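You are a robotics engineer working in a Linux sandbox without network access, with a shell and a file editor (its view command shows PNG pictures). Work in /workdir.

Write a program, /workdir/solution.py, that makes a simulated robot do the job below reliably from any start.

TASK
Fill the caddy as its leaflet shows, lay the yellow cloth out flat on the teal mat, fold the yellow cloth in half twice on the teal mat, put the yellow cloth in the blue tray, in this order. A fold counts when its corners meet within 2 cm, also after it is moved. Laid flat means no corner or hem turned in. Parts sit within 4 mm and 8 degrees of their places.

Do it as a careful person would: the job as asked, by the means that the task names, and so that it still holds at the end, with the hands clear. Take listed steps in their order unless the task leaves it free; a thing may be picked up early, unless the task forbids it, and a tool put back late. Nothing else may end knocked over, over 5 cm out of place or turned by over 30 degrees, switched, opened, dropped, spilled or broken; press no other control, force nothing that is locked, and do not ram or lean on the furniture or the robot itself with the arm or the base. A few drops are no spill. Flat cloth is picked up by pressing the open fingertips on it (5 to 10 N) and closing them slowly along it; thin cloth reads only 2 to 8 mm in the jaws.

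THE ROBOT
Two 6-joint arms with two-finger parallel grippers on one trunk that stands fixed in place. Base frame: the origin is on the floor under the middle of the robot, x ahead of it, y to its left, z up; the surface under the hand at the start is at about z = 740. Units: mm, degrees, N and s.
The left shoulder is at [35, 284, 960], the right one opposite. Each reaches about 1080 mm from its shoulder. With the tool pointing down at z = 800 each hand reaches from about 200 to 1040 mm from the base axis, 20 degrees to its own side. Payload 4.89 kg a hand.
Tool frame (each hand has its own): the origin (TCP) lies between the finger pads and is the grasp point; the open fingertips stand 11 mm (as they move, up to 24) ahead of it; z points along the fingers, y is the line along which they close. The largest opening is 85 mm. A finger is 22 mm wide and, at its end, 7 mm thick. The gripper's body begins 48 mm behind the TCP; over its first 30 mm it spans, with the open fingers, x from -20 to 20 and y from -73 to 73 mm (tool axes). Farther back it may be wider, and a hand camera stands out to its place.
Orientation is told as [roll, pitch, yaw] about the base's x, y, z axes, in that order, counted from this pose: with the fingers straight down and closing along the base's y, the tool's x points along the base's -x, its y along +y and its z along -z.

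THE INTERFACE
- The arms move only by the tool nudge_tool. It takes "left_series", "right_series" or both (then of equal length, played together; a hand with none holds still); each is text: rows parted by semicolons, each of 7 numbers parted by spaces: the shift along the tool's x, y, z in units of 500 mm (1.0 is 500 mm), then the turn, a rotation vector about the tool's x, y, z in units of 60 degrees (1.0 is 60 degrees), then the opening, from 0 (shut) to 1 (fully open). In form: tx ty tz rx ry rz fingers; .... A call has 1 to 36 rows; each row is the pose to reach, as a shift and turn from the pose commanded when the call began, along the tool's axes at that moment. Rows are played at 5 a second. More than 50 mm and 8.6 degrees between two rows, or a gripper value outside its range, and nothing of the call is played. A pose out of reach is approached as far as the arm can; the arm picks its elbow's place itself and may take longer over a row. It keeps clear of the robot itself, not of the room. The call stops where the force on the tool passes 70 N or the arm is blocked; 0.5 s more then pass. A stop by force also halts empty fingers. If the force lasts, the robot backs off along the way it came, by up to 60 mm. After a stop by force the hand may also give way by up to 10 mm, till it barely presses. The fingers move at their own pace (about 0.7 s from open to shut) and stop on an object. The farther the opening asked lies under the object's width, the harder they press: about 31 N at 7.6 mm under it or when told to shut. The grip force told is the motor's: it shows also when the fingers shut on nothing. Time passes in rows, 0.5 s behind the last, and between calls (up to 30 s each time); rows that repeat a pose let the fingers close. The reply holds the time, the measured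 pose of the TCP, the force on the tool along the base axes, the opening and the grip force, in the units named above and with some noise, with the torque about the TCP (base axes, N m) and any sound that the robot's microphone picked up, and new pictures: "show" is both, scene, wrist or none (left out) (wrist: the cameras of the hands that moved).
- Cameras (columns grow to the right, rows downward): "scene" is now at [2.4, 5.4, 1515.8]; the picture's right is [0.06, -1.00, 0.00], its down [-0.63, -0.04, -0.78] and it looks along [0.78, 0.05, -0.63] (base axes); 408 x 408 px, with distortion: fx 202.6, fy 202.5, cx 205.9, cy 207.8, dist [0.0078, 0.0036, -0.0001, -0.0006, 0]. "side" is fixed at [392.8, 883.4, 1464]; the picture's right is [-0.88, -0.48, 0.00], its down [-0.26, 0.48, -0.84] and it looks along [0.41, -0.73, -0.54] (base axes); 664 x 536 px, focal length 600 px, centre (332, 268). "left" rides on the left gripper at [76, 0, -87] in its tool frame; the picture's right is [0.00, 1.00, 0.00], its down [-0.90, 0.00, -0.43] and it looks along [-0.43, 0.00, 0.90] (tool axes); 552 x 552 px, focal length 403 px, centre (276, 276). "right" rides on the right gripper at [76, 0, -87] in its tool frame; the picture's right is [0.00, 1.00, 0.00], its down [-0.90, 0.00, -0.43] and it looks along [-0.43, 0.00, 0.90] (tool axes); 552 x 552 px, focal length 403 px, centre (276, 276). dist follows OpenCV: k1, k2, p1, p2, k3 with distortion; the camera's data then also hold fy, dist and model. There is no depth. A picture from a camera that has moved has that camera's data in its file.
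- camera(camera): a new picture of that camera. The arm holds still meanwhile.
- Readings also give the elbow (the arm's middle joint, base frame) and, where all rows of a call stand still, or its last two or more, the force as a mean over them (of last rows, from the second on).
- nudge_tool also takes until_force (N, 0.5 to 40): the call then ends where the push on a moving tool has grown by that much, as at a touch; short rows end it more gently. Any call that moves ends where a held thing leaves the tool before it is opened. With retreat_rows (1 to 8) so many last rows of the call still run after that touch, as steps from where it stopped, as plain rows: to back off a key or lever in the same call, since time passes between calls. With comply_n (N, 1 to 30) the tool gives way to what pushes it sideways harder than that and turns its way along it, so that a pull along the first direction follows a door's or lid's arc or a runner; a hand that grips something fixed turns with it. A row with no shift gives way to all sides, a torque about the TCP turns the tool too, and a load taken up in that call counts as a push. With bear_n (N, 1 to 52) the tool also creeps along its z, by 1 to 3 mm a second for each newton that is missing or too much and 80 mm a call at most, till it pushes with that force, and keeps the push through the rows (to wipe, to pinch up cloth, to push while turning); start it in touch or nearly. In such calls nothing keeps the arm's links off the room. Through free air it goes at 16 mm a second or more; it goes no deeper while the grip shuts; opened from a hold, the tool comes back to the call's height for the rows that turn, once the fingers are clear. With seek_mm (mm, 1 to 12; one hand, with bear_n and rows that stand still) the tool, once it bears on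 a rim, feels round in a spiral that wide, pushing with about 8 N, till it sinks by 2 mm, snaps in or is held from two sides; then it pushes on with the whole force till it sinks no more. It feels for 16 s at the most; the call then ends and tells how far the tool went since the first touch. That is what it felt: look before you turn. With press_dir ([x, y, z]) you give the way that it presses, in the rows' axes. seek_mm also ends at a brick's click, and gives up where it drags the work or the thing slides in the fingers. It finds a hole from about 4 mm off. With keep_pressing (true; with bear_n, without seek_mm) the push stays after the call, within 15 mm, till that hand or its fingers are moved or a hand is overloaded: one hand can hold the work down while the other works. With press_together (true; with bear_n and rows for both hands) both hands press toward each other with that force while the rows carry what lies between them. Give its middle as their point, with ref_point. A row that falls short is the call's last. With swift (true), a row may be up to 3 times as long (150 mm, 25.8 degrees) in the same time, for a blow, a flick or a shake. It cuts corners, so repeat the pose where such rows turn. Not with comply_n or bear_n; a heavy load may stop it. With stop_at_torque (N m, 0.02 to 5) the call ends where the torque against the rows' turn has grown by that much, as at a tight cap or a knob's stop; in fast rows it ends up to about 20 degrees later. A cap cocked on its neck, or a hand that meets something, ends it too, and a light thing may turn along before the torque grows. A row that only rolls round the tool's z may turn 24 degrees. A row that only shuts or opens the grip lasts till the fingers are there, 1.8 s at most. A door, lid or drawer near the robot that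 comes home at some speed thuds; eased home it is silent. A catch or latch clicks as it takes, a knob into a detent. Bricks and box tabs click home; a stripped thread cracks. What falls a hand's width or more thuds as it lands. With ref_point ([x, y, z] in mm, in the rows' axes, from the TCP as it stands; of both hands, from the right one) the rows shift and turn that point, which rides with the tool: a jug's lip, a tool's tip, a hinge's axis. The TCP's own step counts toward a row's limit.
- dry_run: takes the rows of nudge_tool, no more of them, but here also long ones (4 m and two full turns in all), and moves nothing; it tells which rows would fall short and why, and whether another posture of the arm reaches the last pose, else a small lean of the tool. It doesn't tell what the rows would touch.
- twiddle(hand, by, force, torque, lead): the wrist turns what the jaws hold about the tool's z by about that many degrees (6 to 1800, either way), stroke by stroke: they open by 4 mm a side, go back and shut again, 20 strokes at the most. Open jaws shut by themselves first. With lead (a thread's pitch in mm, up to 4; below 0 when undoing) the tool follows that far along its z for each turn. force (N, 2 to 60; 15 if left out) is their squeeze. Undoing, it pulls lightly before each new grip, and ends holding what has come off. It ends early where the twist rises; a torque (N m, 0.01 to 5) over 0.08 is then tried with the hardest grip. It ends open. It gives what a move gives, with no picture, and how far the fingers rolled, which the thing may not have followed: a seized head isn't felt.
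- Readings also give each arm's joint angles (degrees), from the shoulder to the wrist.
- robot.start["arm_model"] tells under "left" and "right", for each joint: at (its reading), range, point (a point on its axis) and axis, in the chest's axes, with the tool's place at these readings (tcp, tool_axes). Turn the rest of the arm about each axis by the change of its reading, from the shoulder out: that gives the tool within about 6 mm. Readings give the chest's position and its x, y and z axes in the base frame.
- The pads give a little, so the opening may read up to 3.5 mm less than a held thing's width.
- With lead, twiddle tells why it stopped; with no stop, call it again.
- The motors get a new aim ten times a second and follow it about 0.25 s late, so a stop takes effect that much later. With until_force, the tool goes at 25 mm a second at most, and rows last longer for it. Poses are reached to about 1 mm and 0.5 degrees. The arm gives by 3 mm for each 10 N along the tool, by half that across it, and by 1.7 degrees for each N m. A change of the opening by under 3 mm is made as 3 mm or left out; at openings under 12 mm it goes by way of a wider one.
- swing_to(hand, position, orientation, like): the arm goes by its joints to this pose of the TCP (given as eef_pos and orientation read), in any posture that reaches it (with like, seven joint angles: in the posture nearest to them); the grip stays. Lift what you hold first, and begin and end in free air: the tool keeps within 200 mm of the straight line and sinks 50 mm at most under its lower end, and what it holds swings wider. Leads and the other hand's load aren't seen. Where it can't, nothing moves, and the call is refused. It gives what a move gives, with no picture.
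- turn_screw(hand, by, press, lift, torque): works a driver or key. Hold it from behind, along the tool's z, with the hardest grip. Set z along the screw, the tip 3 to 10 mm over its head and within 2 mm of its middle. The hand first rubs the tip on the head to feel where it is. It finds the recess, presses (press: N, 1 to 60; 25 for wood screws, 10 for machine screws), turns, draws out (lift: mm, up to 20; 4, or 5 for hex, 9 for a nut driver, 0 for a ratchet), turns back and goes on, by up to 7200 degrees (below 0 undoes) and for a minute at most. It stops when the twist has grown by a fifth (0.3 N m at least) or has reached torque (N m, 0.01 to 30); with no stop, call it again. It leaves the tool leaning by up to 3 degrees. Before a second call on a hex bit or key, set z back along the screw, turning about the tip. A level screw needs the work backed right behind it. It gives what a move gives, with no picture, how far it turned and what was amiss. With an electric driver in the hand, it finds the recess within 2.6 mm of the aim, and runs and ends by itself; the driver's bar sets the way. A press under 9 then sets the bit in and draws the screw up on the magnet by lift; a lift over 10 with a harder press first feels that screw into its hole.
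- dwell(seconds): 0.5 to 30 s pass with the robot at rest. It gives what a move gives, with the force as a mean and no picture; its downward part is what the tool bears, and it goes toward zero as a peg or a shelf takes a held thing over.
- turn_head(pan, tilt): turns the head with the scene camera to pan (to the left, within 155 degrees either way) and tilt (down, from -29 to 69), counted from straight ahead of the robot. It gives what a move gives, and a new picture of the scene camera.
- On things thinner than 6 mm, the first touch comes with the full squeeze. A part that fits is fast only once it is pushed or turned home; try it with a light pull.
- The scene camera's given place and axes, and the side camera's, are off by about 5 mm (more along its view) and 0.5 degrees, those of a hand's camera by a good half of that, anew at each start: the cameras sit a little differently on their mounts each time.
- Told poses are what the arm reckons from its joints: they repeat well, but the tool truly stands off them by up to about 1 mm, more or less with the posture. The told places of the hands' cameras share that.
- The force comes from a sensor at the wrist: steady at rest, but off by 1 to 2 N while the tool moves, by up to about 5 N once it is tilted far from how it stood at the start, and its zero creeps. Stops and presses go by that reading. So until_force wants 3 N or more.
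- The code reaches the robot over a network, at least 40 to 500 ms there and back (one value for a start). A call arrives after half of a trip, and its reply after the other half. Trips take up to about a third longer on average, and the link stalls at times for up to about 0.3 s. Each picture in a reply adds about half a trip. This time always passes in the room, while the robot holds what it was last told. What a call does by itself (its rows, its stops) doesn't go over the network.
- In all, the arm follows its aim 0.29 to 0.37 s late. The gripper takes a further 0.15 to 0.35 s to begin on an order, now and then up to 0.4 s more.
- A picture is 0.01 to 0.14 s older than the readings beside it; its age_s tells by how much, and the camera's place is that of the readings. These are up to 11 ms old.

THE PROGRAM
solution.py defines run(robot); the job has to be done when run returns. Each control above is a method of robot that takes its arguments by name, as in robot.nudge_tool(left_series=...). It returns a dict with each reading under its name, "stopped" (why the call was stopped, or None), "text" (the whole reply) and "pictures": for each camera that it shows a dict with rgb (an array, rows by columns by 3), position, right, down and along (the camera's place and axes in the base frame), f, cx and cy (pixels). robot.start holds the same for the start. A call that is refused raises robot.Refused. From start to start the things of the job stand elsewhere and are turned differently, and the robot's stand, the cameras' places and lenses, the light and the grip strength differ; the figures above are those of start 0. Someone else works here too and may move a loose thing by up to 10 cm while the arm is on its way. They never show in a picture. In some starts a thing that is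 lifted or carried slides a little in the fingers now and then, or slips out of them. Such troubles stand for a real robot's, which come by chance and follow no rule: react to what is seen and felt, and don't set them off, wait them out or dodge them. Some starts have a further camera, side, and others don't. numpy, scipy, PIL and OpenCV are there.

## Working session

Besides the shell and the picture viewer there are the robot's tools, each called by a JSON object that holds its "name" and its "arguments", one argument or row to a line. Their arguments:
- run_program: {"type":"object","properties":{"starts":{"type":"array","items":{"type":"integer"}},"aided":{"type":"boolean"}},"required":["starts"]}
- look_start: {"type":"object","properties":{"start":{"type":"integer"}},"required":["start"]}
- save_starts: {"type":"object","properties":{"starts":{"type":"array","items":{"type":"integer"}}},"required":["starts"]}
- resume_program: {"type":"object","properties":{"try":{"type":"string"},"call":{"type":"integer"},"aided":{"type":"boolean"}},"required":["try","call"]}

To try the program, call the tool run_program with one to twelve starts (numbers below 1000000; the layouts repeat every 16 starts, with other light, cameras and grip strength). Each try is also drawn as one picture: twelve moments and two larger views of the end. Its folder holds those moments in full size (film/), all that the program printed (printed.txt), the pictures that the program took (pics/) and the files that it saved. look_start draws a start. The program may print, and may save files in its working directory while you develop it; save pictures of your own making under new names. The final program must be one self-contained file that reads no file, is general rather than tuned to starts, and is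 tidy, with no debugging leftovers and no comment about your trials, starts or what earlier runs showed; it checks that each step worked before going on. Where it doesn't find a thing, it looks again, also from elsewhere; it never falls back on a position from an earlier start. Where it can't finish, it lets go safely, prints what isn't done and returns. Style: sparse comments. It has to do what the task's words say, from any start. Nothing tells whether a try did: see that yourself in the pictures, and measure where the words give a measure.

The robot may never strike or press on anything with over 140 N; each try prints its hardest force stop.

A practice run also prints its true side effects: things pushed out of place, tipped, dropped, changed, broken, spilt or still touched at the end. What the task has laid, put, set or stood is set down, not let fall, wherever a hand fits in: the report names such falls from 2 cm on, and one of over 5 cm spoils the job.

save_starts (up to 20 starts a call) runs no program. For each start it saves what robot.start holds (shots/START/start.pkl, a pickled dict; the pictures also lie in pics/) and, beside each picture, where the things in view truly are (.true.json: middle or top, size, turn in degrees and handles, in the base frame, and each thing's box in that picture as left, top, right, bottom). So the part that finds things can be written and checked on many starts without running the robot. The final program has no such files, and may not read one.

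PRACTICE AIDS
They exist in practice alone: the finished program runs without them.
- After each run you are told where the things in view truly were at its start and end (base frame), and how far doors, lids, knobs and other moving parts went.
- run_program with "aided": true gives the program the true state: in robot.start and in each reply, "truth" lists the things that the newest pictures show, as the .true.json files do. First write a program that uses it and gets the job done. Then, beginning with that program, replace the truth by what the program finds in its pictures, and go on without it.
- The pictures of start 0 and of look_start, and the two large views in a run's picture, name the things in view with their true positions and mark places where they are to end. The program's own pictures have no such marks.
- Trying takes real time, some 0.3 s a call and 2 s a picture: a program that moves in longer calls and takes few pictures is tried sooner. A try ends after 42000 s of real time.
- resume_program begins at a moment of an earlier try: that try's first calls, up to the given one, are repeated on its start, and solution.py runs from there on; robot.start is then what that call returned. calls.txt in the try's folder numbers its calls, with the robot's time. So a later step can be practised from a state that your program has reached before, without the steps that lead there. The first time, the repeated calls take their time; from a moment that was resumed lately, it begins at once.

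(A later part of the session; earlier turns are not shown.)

```bash
cd /workdir; cat src/f_outline.py src/g_fingers.py
```

```text
# ---------------------------------------------------------------- seeing the cloth

CLOTH_SIDE = 295.0
THICKNESS = {1: 1.0, 2: 3.0, 4: 7.0}


class Corner:
    """A corner of an anticlockwise outline, with the straight edges that leave it forward and backward."""

    def __init__(self, points, k):
        self.edges, self.runs, middles = [], [], []
        for way in (1, -1):
            line = points[(k + way * np.arange(5, 150)) % len(points)]
            middle = line[:35].mean(0)
            edge = np.linalg.svd(line[:35] - middle)[2][0]
            edge *= np.sign(edge @ (line[34] - line[0]))
            astray = np.abs((line - middle) @ left_of(edge)) > 3 + 0.1 * np.arange(len(line))
            self.edges.append(edge), middles.append(middle), self.runs.append(5 + np.argmax(np.r_[astray, True]))
        self.angle = (heading(self.edges[1]) - heading(self.edges[0])) % 360
        self.out = heading(-self.edges[0] - self.edges[1])
        along = np.linalg.lstsq(np.c_[self.edges[0], -self.edges[1]], middles[1] - middles[0], rcond=None)[0]
        meeting = middles[0] + along[0] * self.edges[0]
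        self.blunt = float(np.linalg.norm(points - meeting, axis=1).min())
        self.tip = meeting if self.blunt < 6 else points[k]
        # How much it looks like one of the cloth's own corners, lying flat.
        self.merit = (ramp(abs(self.angle - 86), 48, 10) * ramp(self.blunt, 14, 3)
                      * (0.3 + 0.7 * ramp(min(self.runs), 20, 70)))


class Outline:
    """The cloth's outline at the height of the table, in the mat's axes, from one or more pictures."""

    def __init__(self, bench, views, about, thickness=1.0):
        origin = np.rint(about) - 330
        ground = origin + np.stack(np.meshgrid(np.arange(660.0), np.arange(660.0)), -1)
        places = placed(np.dstack([ground, np.full(ground.shape[:2], MAT_HEIGHT + thickness)]), bench.mat)
        on_mat = np.abs(ground).max(-1) < MAT_SIDE / 2 - 6
        cloth, seen = np.ones_like(on_mat), np.zeros_like(on_mat)
        for view in views:
            pixels = view.project(places)
            yellow, teal, black = (view.sample(view.colour(name), pixels) for name in ("yellow", "teal", "black"))
            open_mat, hidden = (cv2.dilate(m, np.ones((7, 7))) > 0.5 for m in (np.maximum(yellow, teal), black))
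            known = (view.sample(view.clear, pixels) > 0.9) & np.where(on_mat, open_mat, ~hidden | (yellow > 0.5))
            cloth &= (yellow > 0.5) | ~known
            seen |= known
        mask = cv2.morphologyEx((cloth & seen).astype(np.uint8), cv2.MORPH_OPEN, np.ones((2, 2)))
        contours = cv2.findContours(mask, cv2.RETR_EXTERNAL, cv2.CHAIN_APPROX_NONE)[0]
        self.share = max(map(cv2.contourArea, contours), default=0.0) / CLOTH_SIDE ** 2
        self.corners, self.found = [], self.share > 0.03
        if not self.found:
            return
        contour = max(contours, key=cv2.contourArea)
        contour = contour[::int(np.sign(cv2.contourArea(contour, True))), 0].astype(float)
        contour = ndimage.gaussian_filter1d(contour, 1.5, axis=0, mode="wrap")
        lengths = np.r_[0, np.cumsum(np.linalg.norm(np.diff(contour, axis=0), axis=1))]
        cells = np.column_stack([np.interp(np.arange(lengths[-1]), lengths, c) for c in contour.T])
        self.points = cells + origin - 0.5
        inside = cv2.drawContours(0 * mask, [cells.astype(np.int32)], 0, 1, -1)
        self.origin, self.depths = origin, cv2.distanceTransform(inside, cv2.DIST_L2, 5)
        self.middle = origin + np.argwhere(inside)[:, ::-1].mean(0)
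        self.cut = ndimage.minimum_filter(seen, 7)[tuple(cells[:, ::-1].astype(int).T)] == 0
        self.whole = self.cut.sum() < 8
        ahead, back = (np.roll(self.points, k, 0) - self.points for k in (-16, 16))
        angles = np.degrees(np.arctan2(back[:, 1], back[:, 0]) - np.arctan2(ahead[:, 1], ahead[:, 0])) % 360
        peaks = (angles == ndimage.minimum_filter1d(angles, 31, mode="wrap")) & (angles < 140)
        peaks &= ~ndimage.maximum_filter1d(self.cut, 45, mode="wrap")
        self.corners = [Corner(self.points, k) for k in np.flatnonzero(peaks)]

    def depth(self, xy):
        """How far these places lie inside the outline."""
        return ndimage.map_coordinates(self.depths, (xy - self.origin).T[::-1], order=0).T

    def corner_near(self, xy, within):
        near = [corner for corner in self.corners if norm(corner.tip - xy) < within]
        return max(near, key=lambda corner: corner.merit - 0.01 * norm(corner.tip - xy), default=None)

    def box(self):
        """The tightest rectangle's corners: near left, near right, far right, far left."""
        box = cv2.boxPoints(cv2.minAreaRect(self.points.astype(np.float32))).astype(float)
        return np.array(sorted(box, key=lambda p: (heading(p - box.mean(0)) - 90) % 360))

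    def tip_near(self, xy):
        corner = self.corner_near(xy, 30)
        return corner.tip if corner else self.points[np.argmin(np.linalg.norm(self.points - xy, axis=1))]

    def quad(self):
        """The four corners in the order of box."""
        return np.array([self.tip_near(xy) for xy in self.box()])

    def nearest_at(self, y):
        """How near to the robot the cloth comes at this y, over a finger's width."""
        strips = [self.points[np.abs(self.points[:, 1] - y - aside) < 1.5, 0] for aside in (-8, 0, 8)]
        return float(np.mean([x.min() if len(x) else np.inf for x in strips]))

    def open_hem(self):
        """Whether the side toward the robot looks like a whole hem with both its corners."""
        left, right = (self.corner_near(xy, 60) for xy in self.box()[:2])
        return bool(self.share > 0.68 and left and right and min(left.merit, right.merit) > 0.2
                    and 235 < norm(left.tip - right.tip) < 310 and abs(heading(left.tip - right.tip) - 90) < 35)

    def flat(self, lenience=0):
        corners = [self.corner_near(xy, 30) for xy in self.box()]
        return (self.share > 0.94 - 0.01 * lenience and sides_of(self.quad()).min() > CLOTH_SIDE - 11 - 3 * lenience
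                and sides_of(self.box()).min() > CLOTH_SIDE - 6 - lenience
                and all(c and c.blunt < 5 + lenience and abs(c.angle - 90) < 22 + 3 * lenience for c in corners))


def sides_of(quad):
    return np.linalg.norm(quad - np.roll(quad, -1, 0), axis=1)


# ---------------------------------------------------------------- handling cloth

OUTER = {"left": 1.0, "right": -1.0}


class Grip:
    """Where a hand's fingertips are, in the mat's axes. They close along out, and a bank points them away from it."""

    def __init__(self, place, z, side, out=180.0, lean=0.0, bank=0.0):
        self.place, self.z, self.side, self.out = np.array(place[:2], float), z, side, out
        self.lean, self.bank = lean, bank

    def but(self, **changes):
        changed = copy.copy(self)
        vars(changed).update(changes)
        return changed


def middle_of(grips):
    return np.mean([grip.place for grip in grips.values()], 0)


def moved(grips, shift, angle=0.0):
    """The same grips, turned about their middle and shifted together."""
    middle = middle_of(grips)
    return {hand: grip.but(place=middle + shift + spin(angle)[:2, :2] @ (grip.place - middle), out=grip.out + angle)
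            for hand, grip in grips.items()}


def abreast(middle, span, z, lean=0.0):
    return {hand: Grip(middle + np.array([0.0, side * span / 2]), z, side, lean=lean) for hand, side in OUTER.items()}


class Fingers:
    """The ways in which the hands take, slide, carry and let go of cloth."""

    GIVE = 0.3

    def __init__(self, bench):
        self.bench, self.rig = bench, bench.rig

    def pose(self, grip, gap=0.0, above=0.0):
        out = self.bench.mat[3] + grip.out
        yaw = out + 90 * grip.side
        axes = turn(at(toward(out + 90), 0), grip.bank) @ axes_of(pose_of((0, 0, 0), yaw, grip.lean))
        tips = self.bench.on_mat(*grip.place, grip.z + above + 11 * abs(axes[2, 0]))
        pose = pose_with(tips - tip_ahead(gap) * axes[:, 2], axes)
        pose[3] = yaw + wrap(pose[3] - yaw)
        return pose

    def ground(self, grip):
        return self.bench.ground(self.bench.on_mat(*grip.place))

    def tips(self, hand):
        """Where the shut fingertips are, in the mat's axes."""
        tips = backed(self.rig.pose(hand), -tip_ahead(0))[:3]
        return at(own_axes(tips, self.bench.mat), tips[2] - self.bench.table)

    def in_reach(self, hand, pose):
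        """The pose, tipped outward about the shut fingertips as far as the arm needs."""
        arm, tips = self.rig.arms[hand], backed(pose, -tip_ahead(0))[:3]
        for tilt in range(0, 63, 3):
            axes = turn(at(toward(arm.bearing(tips) - 90), 0), tilt) @ axes_of(pose)
            tipped = backed(pose_with(tips, axes), tip_ahead(0))
            if arm.solve(tipped)[0] >= 12 or axes[2, 2] > -0.55:
                break
        return tipped

    @staticmethod
    def check(stopped):
        if stopped:
            raise Setback(stopped)

    def holds(self, hand):
        return self.rig.gaps[hand] == 0 and self.rig.gap(hand) > 0.6

    def rise(self, *hands, by=70.0):
        self.rig.move({h: [self.in_reach(h, shifted(self.rig.pose(h), z * UP)) for z in (15, by)] for h in hands},
                      step=22, settle=0)

    # -- a pinch from above

    def orient(self, hand, grip, gap):
        """Gives the grip its best side for the camera and its best lean; returns what they cost."""
        arm, best = self.rig.arms[hand], (np.inf, grip.side, 0.0)
        for lean in (0, 8, -8, 16, -16, 24, -24, 31, -31, 37, -37):
            for side in (1, -1) if abs(lean) / 7 < best[0] else ():
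                poses = [self.pose(grip.but(side=side, lean=lean), *how) for how in ((gap, 0), (0, 25))]
                if arm.reaches(*poses, spare=9):
                    room = self.bench.clearance(poses[:1], gap)[0]
                    cost = abs(lean) / 7 + abs(arm.solve(poses[0])[1]) / 120 + max(0, 24 - room) / 3
                    if room > 6 and cost < best[0]:
                        best = (cost, side, lean)
        cost, grip.side, grip.lean = best
        return cost

    def hover(self, hand, grip, back):
        pose = self.rig.arms[hand].within(backed(self.pose(grip, WIDE), back), 12)
        self.check(self.bench.travel(hand, pose, WIDE, settle=2))
        return self.rig.view(hand)

    def pinch(self, hand, grip, gap, force=8.0):
        """Presses the open fingertips on the cloth and shuts them along it."""
        rig = self.rig
        self.check(rig.go(hand, self.in_reach(hand, self.pose(grip, gap, 60)), self.pose(grip, gap, 22),
                          gap=gap, step=18, settle=3))
        zero = rig.force(hand)[2]
        rig.go(hand, self.pose(grip, gap, -8), step=5, until_force=3)
        for _ in range(4):
            push = rig.force(hand)[2] - zero
            note("press", round(push, 1), self.tips(hand))
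            if abs(push - force) < 0.25 * force:
                break
            rig.go(hand, shifted(rig.pose(hand), -(self.GIVE * (force - push) + 1.3 * (push < 2)) * UP), settle=2)
        here, gaps = rig.pose(hand), np.linspace(gap, 0, int(gap / 4.4) + 2)
        rig.play({hand: [(backed(here, tip_ahead(a) - tip_ahead(gap)), b) for a, b in zip(gaps, gaps[1:])]
                  + [(backed(here, tip_ahead(0) - tip_ahead(gap)), 0.0)] * 3})
        self.rise(hand, by=30)
        note("@@pinched", grip.place, grip.out, grip.lean, rig.gap(hand))
        return self.holds(hand)

    # -- at the table's edge

    def slide(self, presses, gap, shift, angle=0.0):
        """Presses the fingertips lightly on the cloth, and moves it with them."""
        rig = self.rig
        above = {h: [self.in_reach(h, self.pose(p, gap, 70)), self.pose(p, gap, 25)] for h, p in presses.items()}
        self.check(rig.move(above, gaps=dict.fromkeys(presses, gap), step=30, settle=1))
        zero = {h: rig.force(h) for h in presses}
        rig.move({h: [self.pose(p, gap, 5)] for h, p in presses.items()}, step=8, settle=0)
        bearing = {"bear_n": 6.5}
        if len(presses) == 1:
            bearing["press_dir"] = [float(v) for v in -UP @ axes_of(rig.pose(*presses))]
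        for _ in range(4):
            rig.move({h: [rig.pose(h)] for h in presses}, settle=5, **bearing)
            if min((rig.force(h) - zero[h])[2] for h in presses) > 2.5:
                break
        sunk = {h: (rig.pose(h) - self.pose(p, gap))[2] - self.ground(p) for h, p in presses.items()}
        note("pressed", [(p.z, rig.force(h) - zero[h]) for h, p in presses.items()])
        reach = norm(shift) + np.radians(abs(angle)) * max(norm(p.place - middle_of(presses)) for p in presses.values())
        shares = np.linspace(0, 1, 2 + int(max(reach, abs(angle) * 1.3) / 9))[1:]
        ways = [moved(presses, share * shift, share * angle) for share in shares]
        rig.play({h: [(self.pose(way[h], gap, sunk[h] + self.ground(way[h])), gap) for way in ways + ways[-1:]]
                  for h in presses}, **bearing)
        note("@@slid", shift, angle, rig.reply["stopped"], [(self.tips(h), rig.force(h) - zero[h]) for h in presses])
        self.rise(*presses)

    def clamp(self, grips, gap=66.0, bank=62.0):
        """Takes cloth that droops over the table's edge by its faces: the lower finger comes up under it."""
        rig = self.rig

        def poses(*stations):
            return {hand: [self.pose(grip.but(place=grip.place + (g / 2 * toward(bank)[0] - out, 0), bank=bank), g,
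                                     g / 2 * toward(bank)[1] + above) for out, above, g in stations]
                    for hand, grip in grips.items()}

        self.check(rig.move(poses((45, 40, gap), (45, -42, gap)), gaps=dict.fromkeys(grips, gap)))
        self.check(rig.move(poses((0, -42, gap)), step=8, until_force=8))
        note("@@under", [g.place for g in grips.values()], eyes=grips)
        self.check(rig.move(poses((0, -17, gap), (8, 0, gap)), step=7, settle=0))
        note("@@scooped", eyes=grips)
        gaps = np.r_[np.linspace(gap, 0, 4)[1:], 0]
        rig.play({hand: list(zip(way, gaps)) for hand, way in poses(*[(8, 0, g) for g in gaps]).items()})
        note("@@clamped", [rig.gap(h) for h in grips], eyes=grips)

    def lift(self, grips):
        self.sweep(grips, (8, 10, 62), (-8, 45, 55), settle=0)

    # -- in the air

    def sweep(self, grips, *stations, step=20, settle=2):
        """Carries the cloth through stations: how far toward out from the grips, how high, and how banked."""
        self.check(self.rig.move({
            hand: [self.in_reach(hand, self.pose(grip.but(place=grip.place + along * toward(grip.out), bank=bank), 0, above))
                   for along, above, bank in stations] for hand, grip in grips.items()}, step=step, settle=settle))
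        note("@@swept" if settle else "swept", stations[-1], [(self.rig.gap(h), self.tips(h).round()) for h in grips])
        if not all(map(self.holds, grips)):
            raise Setback("the cloth has slipped from the fingers")

    def stretch(self, most):
        """Parts the hands till the cloth between them is taut; returns how far apart they may stay."""
        rig = self.rig
        span = norm(self.tips("left") - self.tips("right"))
        apart = at(toward(self.bench.mat[3] + 90), 0) * max(most - span, 0) / 2
        stopped = rig.move({h: [shifted(rig.pose(h), side * apart)] for h, side in OUTER.items()}, step=3, until_force=3)
        note("stretch", span, norm(self.tips("left") - self.tips("right")), stopped, rig.force("left"), rig.force("right"))
        return norm(self.tips("left") - self.tips("right")) - (10 if stopped else 4)

    def drop(self, *hands):
        self.rig.grip(dict.fromkeys(hands, 50.0), rows=1)
        self.rise(*hands)

    def slip_out(self, grips, rising=0.1):
        """Lifts the upper finger off the cloth and draws the lower one out from under it."""
        rig, rows = self.rig, {}
        for hand, grip in grips.items():
            gap, here = rig.gap(hand) + 16, rig.pose(hand)
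            closing = axes_of(here)[:, 1]
            here = shifted(here, 8 * closing * np.sign(closing[2]))
            out = at(toward(self.bench.mat[3] + grip.out), rising)
            rows[hand] = [(shifted(here, far * out), gap) for far in (0, 0, 0, 0, 5, 10, 16, 23, 30, 38)]
        rig.play(rows)
        self.rise(*grips)
```

```bash
cd /workdir; cat src/h_cloth.py
```

```text
# ---------------------------------------------------------------- spreading, folding and putting away the cloth

class Cloth:
    """The work on the cloth. It is taken by its faces where it has been made to stand over the table's edge."""

    TOP, OVERHANG, STANDOFF = MAT_HEIGHT + 1, 23.0, 3.0
    # How deep a hem lies in the jaws, and how far from its corners it is held for folding and for spreading.
    DEPTH, INSET, CLEAR = 9.0, 20.0, 42.0
    STEPS = ("the cloth is not laid flat", "it is not folded once", "it is not folded twice", "it is not in the tray")

    def __init__(self, bench):
        self.bench, self.rig, self.fingers = bench, bench.rig, Fingers(bench)
        self.edge = bench.edge
        self.lane = -np.clip(0.15 * bench.mat[1], -15, 30)
        self.near_end = "right" if bench.mat[1] > 0 else "left"
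        self.xy = np.array([140.0, -320.0])
        self.misses, self.done, self.shoved = 0, 0, False

    def run(self):
        for _ in range(3):
            self.done = 0
            outline = self.spread()
            try:
                for step in (self.fold_once, self.fold_again, self.put_away):
                    self.done += 1
                    outline = step(outline)
                return
            except Setback as setback:
                note("@@SETBACK", setback)
                self.set_down()
        raise Trouble("the cloth went wrong three times")

    # -- looking

    def outline(self, views, layers=1):
        outline = Outline(self.bench, views, self.xy, THICKNESS[layers])
        if not outline.found:
            raise Setback("the cloth is not where it was")
        return outline

    def find(self, layers=1):
        """The cloth's whole outline, wherever it lies, as the right hand sees it from two sides or more."""
        bench, arm, views = self.bench, self.rig.arms["right"], []

        def sighted(view, xy):
            outline = Outline(bench, [view], own_axes(xy, bench.mat), THICKNESS[layers])
            return outline.middle if outline.found else None

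        bench.park("left")
        for yaw in (0, 90, -50, 140, 30):
            xy = bench.on_mat(*self.xy)[:2]
            views.append(bench.look("right", xy, 410, roll=yaw - arm.bearing(xy)))
            outline = Outline(bench, views, self.xy, THICKNESS[layers])
            if not outline.found:
                self.xy, views = bench.search("yellow cloth", sighted, xy), []
                bench.park("left")
            elif outline.whole and len(views) > 1:
                break
            else:
                self.xy = outline.middle if outline.whole else (outline.middle + outline.points[outline.cut].mean(0)) / 2
        outline = self.outline(views, layers)
        self.xy = outline.middle
        note("@find", len(views), round(outline.share, 2), show=outline)
        return outline

    def watch(self, hands, x, y, span, bank):
        """What these hands see from well above the table, their cameras looking in from both sides."""
        fingers, ways = self.fingers, {}
        for hand in hands:
            side = OUTER[hand]
            own = y + side * span / 2
            if len(hands) == 1:
                own = side * max(side * own, side * fingers.tips(other(hand))[1] + 180)
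            ways[hand] = [fingers.in_reach(hand, fingers.pose(Grip((x, own), 0.0, side, bank=bank), WIDE, 250))]
        if len(hands) > 1 and fingers.tips("left")[1] - fingers.tips("right")[1] < 150:
            ways = {h: [shifted(self.rig.pose(h), (0, 70 * OUTER[h], 40))] + way for h, way in ways.items()}
        stopped = self.rig.move(ways, gaps=dict.fromkeys(hands, WIDE), step=44, settle=3)
        fingers.check(stopped != SHORT and stopped)
        return {hand: self.rig.view(hand) for hand in hands}

    def watch_edge(self, hands, y, span):
        self.xy = np.array([self.edge + 120, y])
        return self.watch(hands, self.edge - 75, y, span, 25)

    def see(self, xy, layers=1):
        """The outline of the cloth that has been laid down here."""
        self.xy = np.array(xy)
        outline = self.outline(self.watch(HANDS, xy[0] - 45, xy[1], 220, 10).values(), layers)
        note("@see", round(outline.share, 2), outline.whole, sides_of(outline.box())[:2], sides_of(outline.quad()).round(),
             [(round(c.angle), round(c.blunt), round(c.merit, 1)) for c in outline.corners], show=outline)
        self.xy = outline.middle
        return outline

    # -- taking

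    def take_heap(self, outline):
        """Pinches the cloth near a tip that sticks out, and a little off the cloth's diagonal."""
        fingers = self.fingers
        gap = min(40.0 + 10 * self.misses, 70)
        tip = max(outline.points, key=lambda p: norm(p - outline.middle) - 0.5 * norm(p))
        near = outline.points[np.abs(np.linalg.norm(outline.points - tip, axis=1) - 50) < 3]
        inward = unit(near.mean(0) - tip)
        target = tip + (gap / 2 + 21) * inward - 14 * left_of(inward) * np.sign(left_of(inward)[0])
        spots = outline.origin + 4 * np.argwhere(outline.depths[::4, ::4] > 9)[:, ::-1]
        base = own_axes(self.rig.arms["right"].base, self.bench.mat)
        best = (np.inf, None)
        for xy in sorted(spots, key=lambda p: norm(p - target)):
            if norm(xy - target) / 4 > best[0]:
                break
            for out in heading(xy - base) + np.array([90, 70, 110, 50, 130]):
                if outline.depth(np.array([xy + a * (gap / 2 + 3) * toward(out) for a in (-1, 1)])).min() > 5:
                    grip = Grip(xy, self.TOP, 1, out)
                    best = min(best, (fingers.orient("right", grip, gap) + norm(xy - target) / 4, grip), key=lambda b: b[0])
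        grip = best[1]
        if grip is None:
            raise Trouble("the cloth is out of reach")
        seen = self.outline([fingers.hover("right", grip, 170)])
        note("@hover", tip, target, grip.place, seen.depth(grip.place[None]), norm(seen.middle - outline.middle), show=seen)
        if np.linalg.norm(seen.points - tip, axis=1).min() > 18 or seen.depth(grip.place[None])[0] < 4:
            raise Setback("the cloth is not where it was")
        if not fingers.pinch("right", grip, gap):
            self.misses += 1
            raise Setback("the fingers shut on nothing")
        away = unit(base - grip.place)
        grip = grip.but(out=heading(away), lean=0.0, side=np.sign(toward(grip.out + 90 * grip.side) @ left_of(away)))
        fingers.sweep({"right": grip}, (30, 200, 0), (70, 410, 0), step=28, settle=0)

    def take_tip(self, hand, outline):
        """Takes the cloth by the tip that trails toward the robot. The other hand holds on, if there is room for it."""
        fingers, holder, slid = self.fingers, other(hand), False
        for _ in range(8):
            tip = outline.points[np.argmin(outline.points[:, 0])]
            missing = tip[0] - (self.edge - self.OVERHANG - 4)
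            if slid and missing < 11:
                y = outline.points[np.abs(outline.points[:, 0] - tip[0] - 6) < 6, 1]
                grips = {hand: Grip((self.edge - self.STANDOFF, y[np.abs(y - tip[1]) < 25].mean()), 2.0, OUTER[hand])}
                fingers.clamp(grips)
                fingers.lift(grips)
                return
            row = np.c_[np.full(121, max(tip[0] + 46, self.edge + 16)), tip[1] + np.arange(-60, 61)]
            press = row[np.argmax(np.minimum(outline.depth(row), 18) - np.abs(row[:, 1] - tip[1]) / 10)]
            held, step, slid = fingers.tips(holder), missing if missing > 16 or slid else -50.0, False
            if fingers.holds(holder):
                step = step / np.ceil(abs(step) / 80)
                if norm(held[:2] - (step, 0) - press) < 165:
                    self.make_room(holder)
                    step = 0
                else:
                    fingers.sweep({holder: Grip(held, self.TOP, OUTER[holder], lean=10.0)},
                                  (step, held[2] - self.TOP, -15), settle=0)
                    step = max(step, 0)
            if step:
                fingers.slide({hand: Grip(press, self.TOP, -1, 90, lean=22.0)}, 12.0, np.array([-step, 0]))
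                slid = step > 0
            outline = self.outline(self.watch_edge([hand], tip[1], 200).values())
            note("@tip", outline.points[:, 0].min() - self.edge, show=outline)
        raise Setback("the cloth does not slide")

    def make_room(self, hand):
        """Lays down what this hand holds, and takes the hand away."""
        grips = {hand: Grip(self.fingers.tips(hand), self.TOP, OUTER[hand], lean=10.0)}
        self.fingers.sweep(grips, (-20, self.lowest(moved(grips, (20, 0))), 0))
        self.fingers.drop(hand)
        self.bench.park(hand)

    def slide_hem(self, left, right, overhang=None):
        """Slides the hem between these corners over the table's edge; returns its y."""
        middle, span, out = (left + right) / 2, norm(left - right), heading(left - right) + 90
        if overhang is None:
            # How far a drooping hem hangs cannot be seen, so it comes back onto the table first.
            overhang = self.OVERHANG if min(left[0], right[0]) > self.edge - 8 else -25.0
        goal = np.array([self.edge - overhang, np.clip(middle[1], self.lane - 25, self.lane + 25)])
        behind = self.edge + 18 - min(goal[0], left[0], right[0])
        # On the way back the fingertips lean, so as to ride up over the mat's edge.
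        lean = 14.0 * (goal[0] > middle[0] and goal[0] + behind > -MAT_SIDE / 2 - 14)
        if span > 200:
            presses = {h: Grip(goal + (behind, side * (span / 2 - 42)), self.TOP, -1, 90, lean) for h, side in OUTER.items()}
        else:
            if middle[0] + behind > -MAT_SIDE / 2 - 12:
                # Fingertips that step off the mat would drag the top layer alone.
                behind = 15 - MAT_SIDE / 2 - goal[0]
            presses = {"right": Grip(goal + (behind, 0), self.TOP, -1, 90, lean)}
        self.slide_to(presses, goal, middle, out, 40.0 if span > 200 else 76.0)
        return goal[1]

    def slide_to(self, presses, goal, middle, out, gap):
        """Slides a hem from middle, facing out, to the goal, facing the robot. The presses are given at their end."""
        angle, end = wrap(180 - out), middle_of(presses)
        start = middle + spin(-angle)[:2, :2] @ (end - goal)
        self.fingers.slide(moved(presses, start - end, -angle), gap, end - start, angle)
        self.shoved = goal[0] < self.edge

    def hem_at_edge(self, y, insets, layers):
        """The grips for the hem near the table's edge, how far it stands over at each, and its ends."""
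        hands = list(insets)
        views = self.watch_edge(hands, y, 220 * (len(hands) - 1))
        box = self.outline(views.values(), layers).box()
        own = {hand: self.outline([views.get(hand, views["right"])], layers) for hand in HANDS}
        corners = {hand: own[hand].tip_near(xy) for hand, xy in zip(HANDS, box)}
        lean = np.clip((250 + sum(insets.values()) - norm(box[0] - box[1])) / 6, 0, 24) * (len(hands) - 1)
        grips = {hand: Grip((self.edge - self.STANDOFF, corners[hand][1] - OUTER[hand] * inset), 2.0, OUTER[hand], lean=lean)
                 for hand, inset in insets.items()}
        over = np.array([self.edge - own[hand].nearest_at(grip.place[1]) for hand, grip in grips.items()])
        ends = np.array(list(corners.values()))
        if len(hands) > 1 and np.isfinite(over).all():
            ends[:, 0] = self.edge - over
        # The stack's far hem tells how much of it droops over the edge.
        far = np.percentile(own["right"].points[:, 0], 88)
        droop = max(0.0, ends[:, 0].mean() + CLOTH_SIDE / 2 - far - 1) if layers > 2 and over.max() > 15 else 0.0
        note("@hem", over, droop, [c.round() for c in corners.values()], show=own["left"], also=own["right"])
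        return grips, over + droop, ends - (droop, 0)

    def take_hem(self, y, inset, layers, hands=HANDS, asides=(14, 24, -6)):
        """Takes the hem that lies about the table's edge, this far in from its corners; returns the grips."""
        fingers, stacked = self.fingers, layers > 2
        aim, insets = self.OVERHANG + 4 * stacked, dict.fromkeys(hands, inset)
        others = {hand: itertools.cycle(inset + np.array(asides)) for hand in hands}
        open_side = self.near_end if self.near_end in hands else hands[0]
        for attempt in range(9):
            grips, over, ends = self.hem_at_edge(y, insets, layers)
            least = aim - (5 if stacked else 16 if self.shoved else 10)
            if least < over.min() and over.max() < self.OVERHANG + 10 + 8 * stacked:
                fingers.clamp(grips)
                # A crease that stands on end keeps the jaws from gripping the layers around it.
                amiss = [hand for hand in hands if self.rig.gap(hand) >= 6]
                shallow = stacked and self.rig.gap(open_side) < 2.5 and attempt < 5
                if all(map(fingers.holds, hands)) and not amiss and not shallow:
                    fingers.lift(grips)
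                    return grips
                fingers.slip_out(grips)
                insets.update({hand: next(others[hand]) for hand in amiss + [open_side] * shallow})
                if stacked and not amiss:
                    aim = self.OVERHANG + 11
                elif not amiss:
                    aim = max(aim - 3, self.OVERHANG - 6)
                    y = self.slide_hem(*self.hem_at_edge(y, insets, layers)[2], -25.0)
            else:
                y = self.slide_hem(*ends, aim if stacked or over.max() < 8 else None)
        raise Setback("the hem cannot be taken")

    def set_down(self):
        """Lays on the mat whatever the hands may still hold, and frees them."""
        rig, fingers = self.rig, self.fingers
        for hand in HANDS:
            x, _, z = fingers.tips(hand)
            if rig.gaps[hand] == 0 and z < 85 and x > self.edge - 20:
                fingers.drop(hand)
        holding = [hand for hand in HANDS if rig.gaps[hand] == 0]
        for hand in HANDS:
            if hand not in holding:
                self.bench.park(hand)
        if holding:
            self.xy = np.array([60.0, self.lane])
            grips = abreast(self.xy, 170 * (len(holding) - 1), self.TOP)
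            rig.move({h: [fingers.in_reach(h, fingers.pose(grips[h], 0, z)) for z in (fingers.tips(h)[2], 15)]
                      for h in holding}, step=20)
            fingers.drop(*holding)

    # -- spreading

    def lowest(self, grips):
        """How low the hands may go here."""
        return next((z for z in range(15, 150, 15)
                     if self.bench.clearance([self.fingers.pose(g, 50, z) for g in grips.values()], 50).min() > 15), 150)

    def trail(self, hands):
        """Hangs the cloth from these hands before the table, and draws it up over the edge; returns its y."""
        fingers, front, self.shoved = self.fingers, np.array([self.edge - 55, self.lane - 15]), False
        if len(hands) == 1:
            hand, side = hands[0], OUTER[hands[0]]
            fingers.sweep({hand: Grip(front, self.TOP, side)}, (0, 410, 0), step=28)
            fingers.sweep({hand: Grip(front, self.TOP, side)}, (0, 220, 0), (-100, 120, 0), step=28, settle=0)
            fingers.sweep({hand: Grip(front + (370, side * 125), self.TOP, side, lean=10.0)}, (0, 90, -10))
            return front[1] + side * 35
        span = np.clip(norm(fingers.tips("left") - fingers.tips("right")) - 25, 170, 300)
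        fingers.sweep(abreast(front, span, self.TOP, 25), (-120, 170, 15), (0, 320, 0), step=26)
        span = fingers.stretch(410)
        fingers.sweep(abreast(front, span, self.TOP, 25), (0, 305, 0), (-10, 190, 0), step=24, settle=0)
        grips = abreast(front + (370 if span < 305 else 300, 0), span, self.TOP, 10)
        height = self.lowest(grips)
        fingers.sweep(grips, (130, max(80, height), -5), (0, height, -5), step=18)
        return front[1]

    def open_out(self, outline):
        """The lowest tip of a hanging cloth is a corner; hung by that and one more spot, it is a neighbouring corner."""
        fingers, hands = self.fingers, ["right"]
        self.take_heap(outline)
        for _ in range(8):
            y = self.trail(hands)
            if len(hands) > 1:
                fingers.drop(hands.pop(0))
            free = other(hands[0])
            outline = self.outline(self.watch_edge([free], y, 60).values())
            note("@trailed", round(outline.share, 2), outline.points[:, 0].min() - self.edge, outline.open_hem(), show=outline)
            if outline.open_hem():
                self.set_down()
                return y
            try:
                self.take_tip(free, outline)
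            except Setback as setback:
                if str(setback) != SHORT or fingers.holds(free) or not fingers.holds(hands[0]):
                    raise
                # The holding arm is in the way.
                note("@@ROOM")
                self.bench.park(free)
                self.make_room(hands[0])
                self.take_tip(free, self.outline(self.watch_edge([free], y, 60).values()))
            hands = [hand for hand in hands if fingers.holds(hand)] + [free]
        raise Setback("the cloth does not open out")

    def lay_flat(self, y):
        """Hangs the cloth by its near hem, with its side hems free to fall open, and lays it toward the robot."""
        fingers = self.fingers
        grips = self.take_hem(y, self.CLEAR, 1)
        middle, hang = np.array([-MAT_SIDE / 2 + 38, self.lane]), CLOTH_SIDE - self.DEPTH
        span = grips["left"].place[1] - grips["right"].place[1]
        fingers.sweep(abreast(middle, span, self.TOP, 8), (20, 190, 30), (-100, hang + 40, 15), step=26)
        grips = abreast(middle, fingers.stretch(span + 6), self.TOP, 8)
        fingers.sweep(grips, (-130, hang + 40, 15), (-298, hang + 35, 25), (-300, hang + 7, 25), step=24, settle=4)
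        fingers.sweep(grips, (-245, hang - 30, 25), (-120, 122, 35), (-25, 22, 50), (0, 8, 52), step=18)
        fingers.slip_out(grips)
        return self.see(middle + (CLOTH_SIDE / 2 - self.DEPTH, 0))

    def turn_over(self, y):
        """Brings the far hem to the front, so that the near one gets its turn to hang free."""
        self.take_hem(y, self.CLEAR, 1)
        y = self.trail(HANDS)
        self.fingers.drop(*HANDS)
        return y

    def spread(self):
        """Returns the outline of the flat cloth."""
        outline, lays = None, 0
        for _ in range(12):
            try:
                outline = outline or self.find()
                if np.abs(outline.points).max() < MAT_SIDE / 2 + 4 and outline.flat(lenience=max(0, lays - 1)):
                    return outline
                y = self.slide_hem(*outline.quad()[:2]) if outline.open_hem() else self.open_out(outline)
                if lays and outline.open_hem():
                    y = self.turn_over(y)
                outline, lays = self.lay_flat(y), lays + 1
            except Setback as setback:
                note("@@SETBACK", setback)
                self.set_down()
                outline = None
        raise Trouble("the cloth will not lie flat")

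    # -- folding

    def fold(self, y, layers, near, allowance=0.0):
        """Hangs the cloth by its near hem, draws half of it up over the table's edge and brings the hem back over that."""
        fingers, thickness = self.fingers, THICKNESS[layers]
        grips = self.take_hem(y, self.INSET, layers)
        offsets = {hand: np.array([-self.DEPTH, side * self.INSET]) for hand, side in OUTER.items()}
        hang, rest = CLOTH_SIDE - self.DEPTH, CLOTH_SIDE / 2 - self.DEPTH
        grips = {hand: grip.but(z=MAT_HEIGHT + thickness) for hand, grip in grips.items()}
        grips = moved(grips, (near + self.DEPTH, self.lane) - middle_of(grips))
        front = near + self.DEPTH - self.edge + 50
        fingers.sweep(grips, (front - 40, 190, 30), (front, hang + 25, 8), step=24, settle=3)
        fingers.sweep(grips, (front, hang - 35, 0), (-60, hang - 35, -5), (-rest - 28, rest + 8, -5),
                      (-rest + 25, rest - 4, -8), step=16, settle=3)
        lower = {}
        for hand, grip in grips.items():
            outline = self.outline([self.rig.view(hand)], layers)
            corner = outline.corner_near(grip.place + offsets[hand], 55)
            note("@lower", hand, corner and (corner.tip - grip.place - offsets[hand], corner.tip, corner.merit), show=outline)
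            if corner is None:
                raise Setback("the lower hem does not lie flat")
            # One layer may stand out sideways beyond the corner of the other.
            beside = outline.points[(np.abs(outline.points - corner.tip - (20, 0)) < (20, 15)).all(1), 1] - corner.tip[1]
            lower[hand] = corner.tip + (0, OUTER[hand] * np.max(OUTER[hand] * beside - 1, initial=0) * (layers > 1))
        upper = {hand: grip.place + offsets[hand] for hand, grip in grips.items()}
        angle = heading(lower["left"] - lower["right"]) - heading(upper["left"] - upper["right"])
        ends = np.mean([lower[h] - spin(angle)[:2, :2] @ offsets[h] for h in HANDS], 0) + (allowance, 0)
        grips = moved(grips, ends - middle_of(grips), angle)
        fingers.sweep(grips, (-rest + 30, rest - 8, 5), (-65, 90, 25), (-30, 48, 42), step=14)
        fingers.sweep(grips, (0, 9 + thickness, 50), step=10)
        note("@@placed", eyes=grips)
        fingers.slip_out(grips)
        outline = self.see(ends + (rest / 2, 0), 2 * layers)
        if np.abs(sides_of(outline.box())[:2] - (CLOTH_SIDE / layers, CLOTH_SIDE / 2)).max() > 35:
            raise Setback("the fold is not even")
        return outline

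    def fold_once(self, flat):
        note("@FLAT")
        return self.fold(self.slide_hem(*flat.quad()[:2]), 1, -168.0)

    def fold_again(self, strip):
        """Turns the doubled cloth so that one end stands over the edge, and folds it from there."""
        note("@FOLD1")
        box, goal = strip.box(), np.array([self.edge - self.OVERHANG, self.lane])
        near, ends = self.near_end, box[1:3] if self.near_end == "right" else box[[3, 0]]
        presses = {near: Grip(goal + (50, 0), self.TOP, -1, 90, 8), other(near): Grip(goal + (262, 0), self.TOP, -1, 90)}
        self.slide_to(presses, goal, ends.mean(0), heading(ends[0] - ends[1]) + 90, 64.0)
        # Two layers reach farther as they settle.
        return self.fold(goal[1], 2, -176.0, allowance=5.5)

    def take_stack(self, y):
        """Takes the folded cloth by its crease, with both hands if they reach the tray: from one, its sides curl in."""
        farthest = Grip(own_axes(self.bench.tray, self.bench.mat) + (150, 50), TRAY_FLOOR, 1, lean=24.0, bank=35.0)
        if self.rig.arms["left"].reaches(self.fingers.pose(farthest, 0, CLOTH_SIDE / 2), spare=-15):
            return self.take_hem(y, self.INSET, 4, HANDS, (12, 20, 6))
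        return self.take_hem(y, CLOTH_SIDE / 4, 4, ["right"], OUTER[self.near_end] * np.array([22, 11, 30, -11]))

    def put_away(self, stack):
        bench, fingers = self.bench, self.fingers
        note("@FOLD2")
        bench.park("left")
        fingers.slide({"right": Grip(stack.box().mean(0), self.TOP, -1, 0)}, 76.0, np.zeros(2), 180)
        self.lay_in_tray(self.take_stack(stack.middle[1]))

    def lay_in_tray(self, grips):
        bench, fingers = self.bench, self.fingers
        hang, aside = CLOTH_SIDE / 2 - self.DEPTH, middle_of(grips)[1] - self.xy[1]
        bank, far, droop = (35, -208, 5) if len(grips) > 1 else (10, -225, 16)
        grips = {hand: grip.but(z=TRAY_FLOOR) for hand, grip in grips.items()}
        fingers.sweep(grips, (-60, 110, 35), (-90, hang + 60, 10), settle=0)
        for looks_left in range(4, -1, -1):
            out, tray = 180 + wrap(bench.tray[3] - bench.mat[3], 90), own_axes(bench.tray, bench.mat)
            end = tray + 58 * toward(out) + aside * toward(out - 90)
            grips = moved(grips, end - middle_of(grips), out - grips["right"].out)
            fingers.sweep(grips, (-40, hang + 90, 10), step=26, settle=3)
            if not looks_left or self.tray_stands():
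                break
        # The free corners stay off the table, and the tray's far rim combs them straight.
        fingers.sweep(grips, (far, hang + 50, bank), (far, hang + droop, bank), step=16)
        fingers.sweep(grips, (-160, hang + droop / 2, bank), (-120, hang - 12, bank), (-55, hang - 60, 30), (0, 12, 40), step=14)
        fingers.slip_out(grips, 0.9)
        self.xy = tray
        outline = self.find(4)
        note("@TRAY", sides_of(outline.box())[:2])
        rim = placed(np.c_[outline.points, np.zeros(len(outline.points))], bench.mat)
        if np.abs(own_axes(rim, bench.tray)).max() > TRAY_SIDE / 2 + 4:
            raise Setback("the cloth is not in the tray")
        if sides_of(outline.box()).max() > CLOTH_SIDE / 2 + 6.5:
            raise Setback("the layers have shifted")

    def tray_stands(self):
        """Looks past the hanging cloth at the tray, notes where it is, and tells whether it has stayed."""
        bench, view = self.bench, self.rig.view("right")
        view.clear *= cv2.dilate(view.colour("yellow"), np.ones((13, 13))) < 0.3
        was = bench.tray
        best = TRAY.fit([view], was, reaches=(7, 4, 2))
        if TRAY.support(view, best)[0] < 0.85:
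            fits = [TRAY.fit([view], where, reaches=(14, 7, 4, 2)) for where, _ in TRAY.candidates([view], was[:3], 130)]
            best = max(fits + [best], key=lambda where: np.prod(TRAY.support(view, where)))
        note("@tray", best - was, TRAY.support(view, best))
        if TRAY.support(view, best)[0] > 0.6:
            bench.tray = best
        return norm(bench.tray[:2] - was[:2]) < 8
```

```bash
cd /workdir; awk 'length>130{print FILENAME": "FNR": "$0}' solution.py; cat dev/sub.py dev/build.sh dev/stack.py; cat dev/f_common.py dev/f_all.py
```

```text
solution.py: 232:         (dx, dy), soft = ([cv2.Sobel(cv2.GaussianBlur(self.rgb, (0, 0), blur), -1, k, 1 - k) for k in (1, 0)] for blur in (1.2, 3))
def sub(f,a,b):
    f='/workdir/src/'+f if '/' not in f else f
    s=open(f).read(); assert s.count(a)==1,(f,a,s.count(a)); open(f,'w').write(s.replace(a,b))
def between(f,a,b,new):
    f='/workdir/src/'+f if '/' not in f else f
    s=open(f).read(); assert s.count(a)==1,(f,a,s.count(a)); i=s.index(a); j=s.index(b,i+1) if b else len(s); open(f,'w').write(s[:i]+new+s[j:])
#!/bin/bash
# build.sh [footer]  : joins src/*.py and an optional development footer into solution.py
cd /workdir; cat src/[a-z]_*.py $@ > solution.py; python3 -m py_compile solution.py && wc -l solution.py
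import glob,re,sys,pickle,os,numpy as np
for d in sorted(glob.glob('/workdir/runs/0*')):
    n=d.split('/')[-1]
    if n[:3]<sys.argv[1] or not os.path.exists(d+'/log.txt'): continue
    L=open(d+'/log.txt').read().split('\n'); on=False; out=[]
    y=pickle.load(open(d+'/state.pkl','rb'))['mat'][1] if os.path.exists(d+'/state.pkl') else None
    for l in L:
        D=re.search(r' d=([\d,]+)',l); D=max(map(int,D[1].split(','))) if D else ''
        if 'FOLD2' in l: on=True; out.append(f'F{D}')
        if not on: continue
        if '@hem' in l: h=re.search(r'hem \[([^\]]*)\]',l)[1]; h='/'.join(str(round(float(x))) if 'n' not in x else x for x in h.split())
        if 'clamped' in l: out.append(h+':'+re.search(r'clamped \[([^\]]*)\]',l)[1].replace(' ',''))
        if 'TRAY' in l: out.append('T'+re.search(r'TRAY \[([^\]]*)\]',l)[1]+f' d{D}'); on=False
        if 'SETBACK' in l: out.append('SB'); on=False
    if out: print(n.replace('start',''),'open','?' if y is None else 'R' if y>0 else 'L',*out)

# ---- development only
import json as _json, traceback as _tb, time as _time, pickle as _pk, re as _re
_LOG = open("log.txt", "w")
_STATE = {"n": 0, "truth": None, "clock": 0, "robot": None, "side": False}
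_T0 = _time.time()
np.set_printoptions(suppress=True, linewidth=400, precision=1)
def true(name):
    return next((t for t in _STATE["truth"] or [] if t["name"] == name), None)
def cloth_truth():
    t = true("yellow cloth")
    if not t: return "?"
    c = np.array(t["own_corners"]); d = lambda i, j: round(norm(c[i] - c[j])); m = _STATE.get("mat", np.zeros(6))
    own = np.c_[own_axes(c, m), c[:, 2] - m[2]].round().astype(int)
    return "T " + " ".join(",".join(map(str, p)) for p in own) + f" o={t['lies_open']} d={d(0, 1)},{d(1, 2)},{d(2, 3)},{d(3, 0)},{d(0, 2)},{d(1, 3)}"
class Late(BaseException): pass
def _draw(show, name):
    m = show.middle; g = np.arange(-230, 230.); mat = _STATE["mat"]
    m = np.clip(m, show.origin + 250, show.origin + 410)
    X, Y = np.meshgrid(m[0] - g, m[1] - g, indexing="ij")
    v = show._views[-1]; im = v.sample(v.rgb, v.project(placed(np.dstack([X, Y, np.full(X.shape, 3.)]), mat))).clip(0, 255).astype(np.uint8)
    px = lambda p: (int(m[1] - p[1] + 230), int(m[0] - p[0] + 230))
    for p, c in zip(show.points[::3], show.cut[::3]): cv2.circle(im, px(p), 0, (255, 0, 255) if c else (0, 0, 0))
    for c in show.corners: cv2.circle(im, px(c.tip), 7, (255, 0, 0), 1); cv2.putText(im, f"{c.merit:.1f}", px(c.tip + (0, -9)), 0, .5, (255, 0, 0), 1)
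    t = true("yellow cloth")
    for k, c in enumerate(t["own_corners"] if t else []):
        c = own_axes(c, mat); cv2.drawMarker(im, px(c), (0, 0, 255), cv2.MARKER_CROSS, 8); cv2.putText(im, str(k), px(c + (0, 18)), 0, .5, (0, 0, 255), 1)
    cv2.imwrite(name, im[..., ::-1], [cv2.IMWRITE_JPEG_QUALITY, 90])
def note(*a, show=None, also=None, eyes=()):
    tag = str(a[0]); extra = ""; n = _STATE["n"]
    if tag.startswith("@@") and _STATE["aided"]:
        for cam in list(eyes) or ["side" if _STATE["side"] else "scene"]:
            rgb = _STATE["robot"].camera(camera=cam)["pictures"][cam]["rgb"]
            cv2.imwrite(f"p_{n:04d}_{cam}.jpg", np.asarray(rgb)[..., ::-1], [cv2.IMWRITE_JPEG_QUALITY, 92])
        extra = cloth_truth()
    elif tag.startswith("@") and not tag.startswith("@@"): extra = cloth_truth()
    line = " ".join(map(str, a))
    if "Traceback" not in line: line = line.replace("\n", " ")
    line = _re.sub(r"np\.float\d+|array|np\.int\d+", "", line); line = _re.sub(r"(\d\.\d\d)\d+", r"\1", line); line = _re.sub(r"(\d)\.(?=[\] ,])", r"\1", line); line = _re.sub(r" +", " ", line).replace("([", "[").replace("])", "]").replace("[ ", "[")
    print(f"[{n} {_STATE['clock']:.0f}s {_time.time()-_T0:.0f}r]", line, "|", extra, file=_LOG, flush=True)
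    if show is not None and show.found: _draw(show, f"o_{n:04d}.jpg")
    if also is not None and also.found: _draw(also, f"o_{n:04d}b.jpg")
    if _time.time() - _T0 > _STATE.get("cap", 1e9) or tag in _STATE.get("until", ()):
        _STATE["cap"] = 1e9; _STATE["until"] = (); raise Late()
_init = Outline.__init__
def _keep(self, bench, views, *a):
    self._views = list(views); _init(self, bench, self._views, *a)
Outline.__init__ = _keep
class Spy:
    def __init__(s, r):
        s._r = r; s.start = r.start; s.Refused = r.Refused; s._t = open("truth.jsonl", "w")
        _STATE.update(truth=r.start.get("truth"), robot=s, side="side" in r.start["pictures"], aided="truth" in r.start)
    def __getattr__(s, name):
        def call(**k):
            r = getattr(s._r, name)(**k); _STATE["n"] += 1
            _STATE["clock"] = r.get("clock", _STATE["clock"])
            rec = {"n": _STATE["n"], "name": name, "opts": {a: b for a, b in k.items() if "series" not in a}, "stopped": r.get("stopped")}
            rec.update({a: b for a, b in r.items() if a.startswith(HANDS) and "joint" not in a and "elbow" not in a})
            if r.get("pictures"):
                rec["cam"] = {c: np.array(p["position"]).tolist() for c, p in r["pictures"].items()}
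                if r.get("truth"): _STATE["truth"] = rec["truth"] = r["truth"]
            rec["say"] = [l for l in r.get("text", "").split("\n") if not l.startswith(("left_", "right_", "chest", "head", "clock", "left joints", "right joints", "taken"))]
            print(_json.dumps(rec, default=float), file=s._t, flush=True)
            return r
        return call
def save_state(bench):
    first = bench.rig.robot.start; _STATE['mat'] = bench.mat
    _pk.dump({"start": {k: first[k] for k in ("arm_model", "chest position")}, "gains": bench.rig.gains, "mounts": bench.rig.mounts, "side": _STATE["side"],
              **{k: getattr(bench, k) for k in ("table", "mat", "caddy", "block", "tray", "edge")}}, open("state.pkl", "wb"))
def resumed(robot, folder, gaps=None):
    """A bench as it stood after the caddy was filled in that run."""
    s = _pk.load(open(f"/workdir/runs/{folder}/state.pkl", "rb"))
    robot.start.setdefault("pictures", {})
    spy = Spy(robot); spy.start = {**robot.start, **s["start"], "pictures": {}}
    bench = Bench(spy); _STATE.update(side=s["side"], aided=True)
    for k in ("table", "mat", "caddy", "block", "tray", "edge"): setattr(bench, k, s[k])
    bench.rig.gains, bench.rig.mounts = s["gains"], s["mounts"]
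    for p in bench.parts:
        w = placed(p.seat, bench.caddy); p.where, p.seated = stand(w, w[2], bench.caddy[3]), True
    for h in HANDS:
        if bench.rig.gap(h) < 13: bench.rig.gaps[h] = 0.0
    save_state(bench)
    return bench
_run, _Bench, _fill, _let = run, Bench.__init__, Filler.run, Filler.let_go
def _filled(self, views):
    b = self.bench; note(b.rig.mounts, b.mat, b.caddy, b.tray, b.edge)
    _fill(self, views); save_state(b); note("FILLED")
def _let_go(self):
    note(_tb.format_exc()); _let(self)
Filler.run, Filler.let_go = _filled, _let_go
def run(robot):
    _STATE["cap"] = CAP
    try:
        _run(Spy(robot)); note("DONE")
    except Late:
        note("LATE")
    except Exception:
        note(_tb.format_exc()); print(_tb.format_exc()[-200:])
CAP = 30000
```

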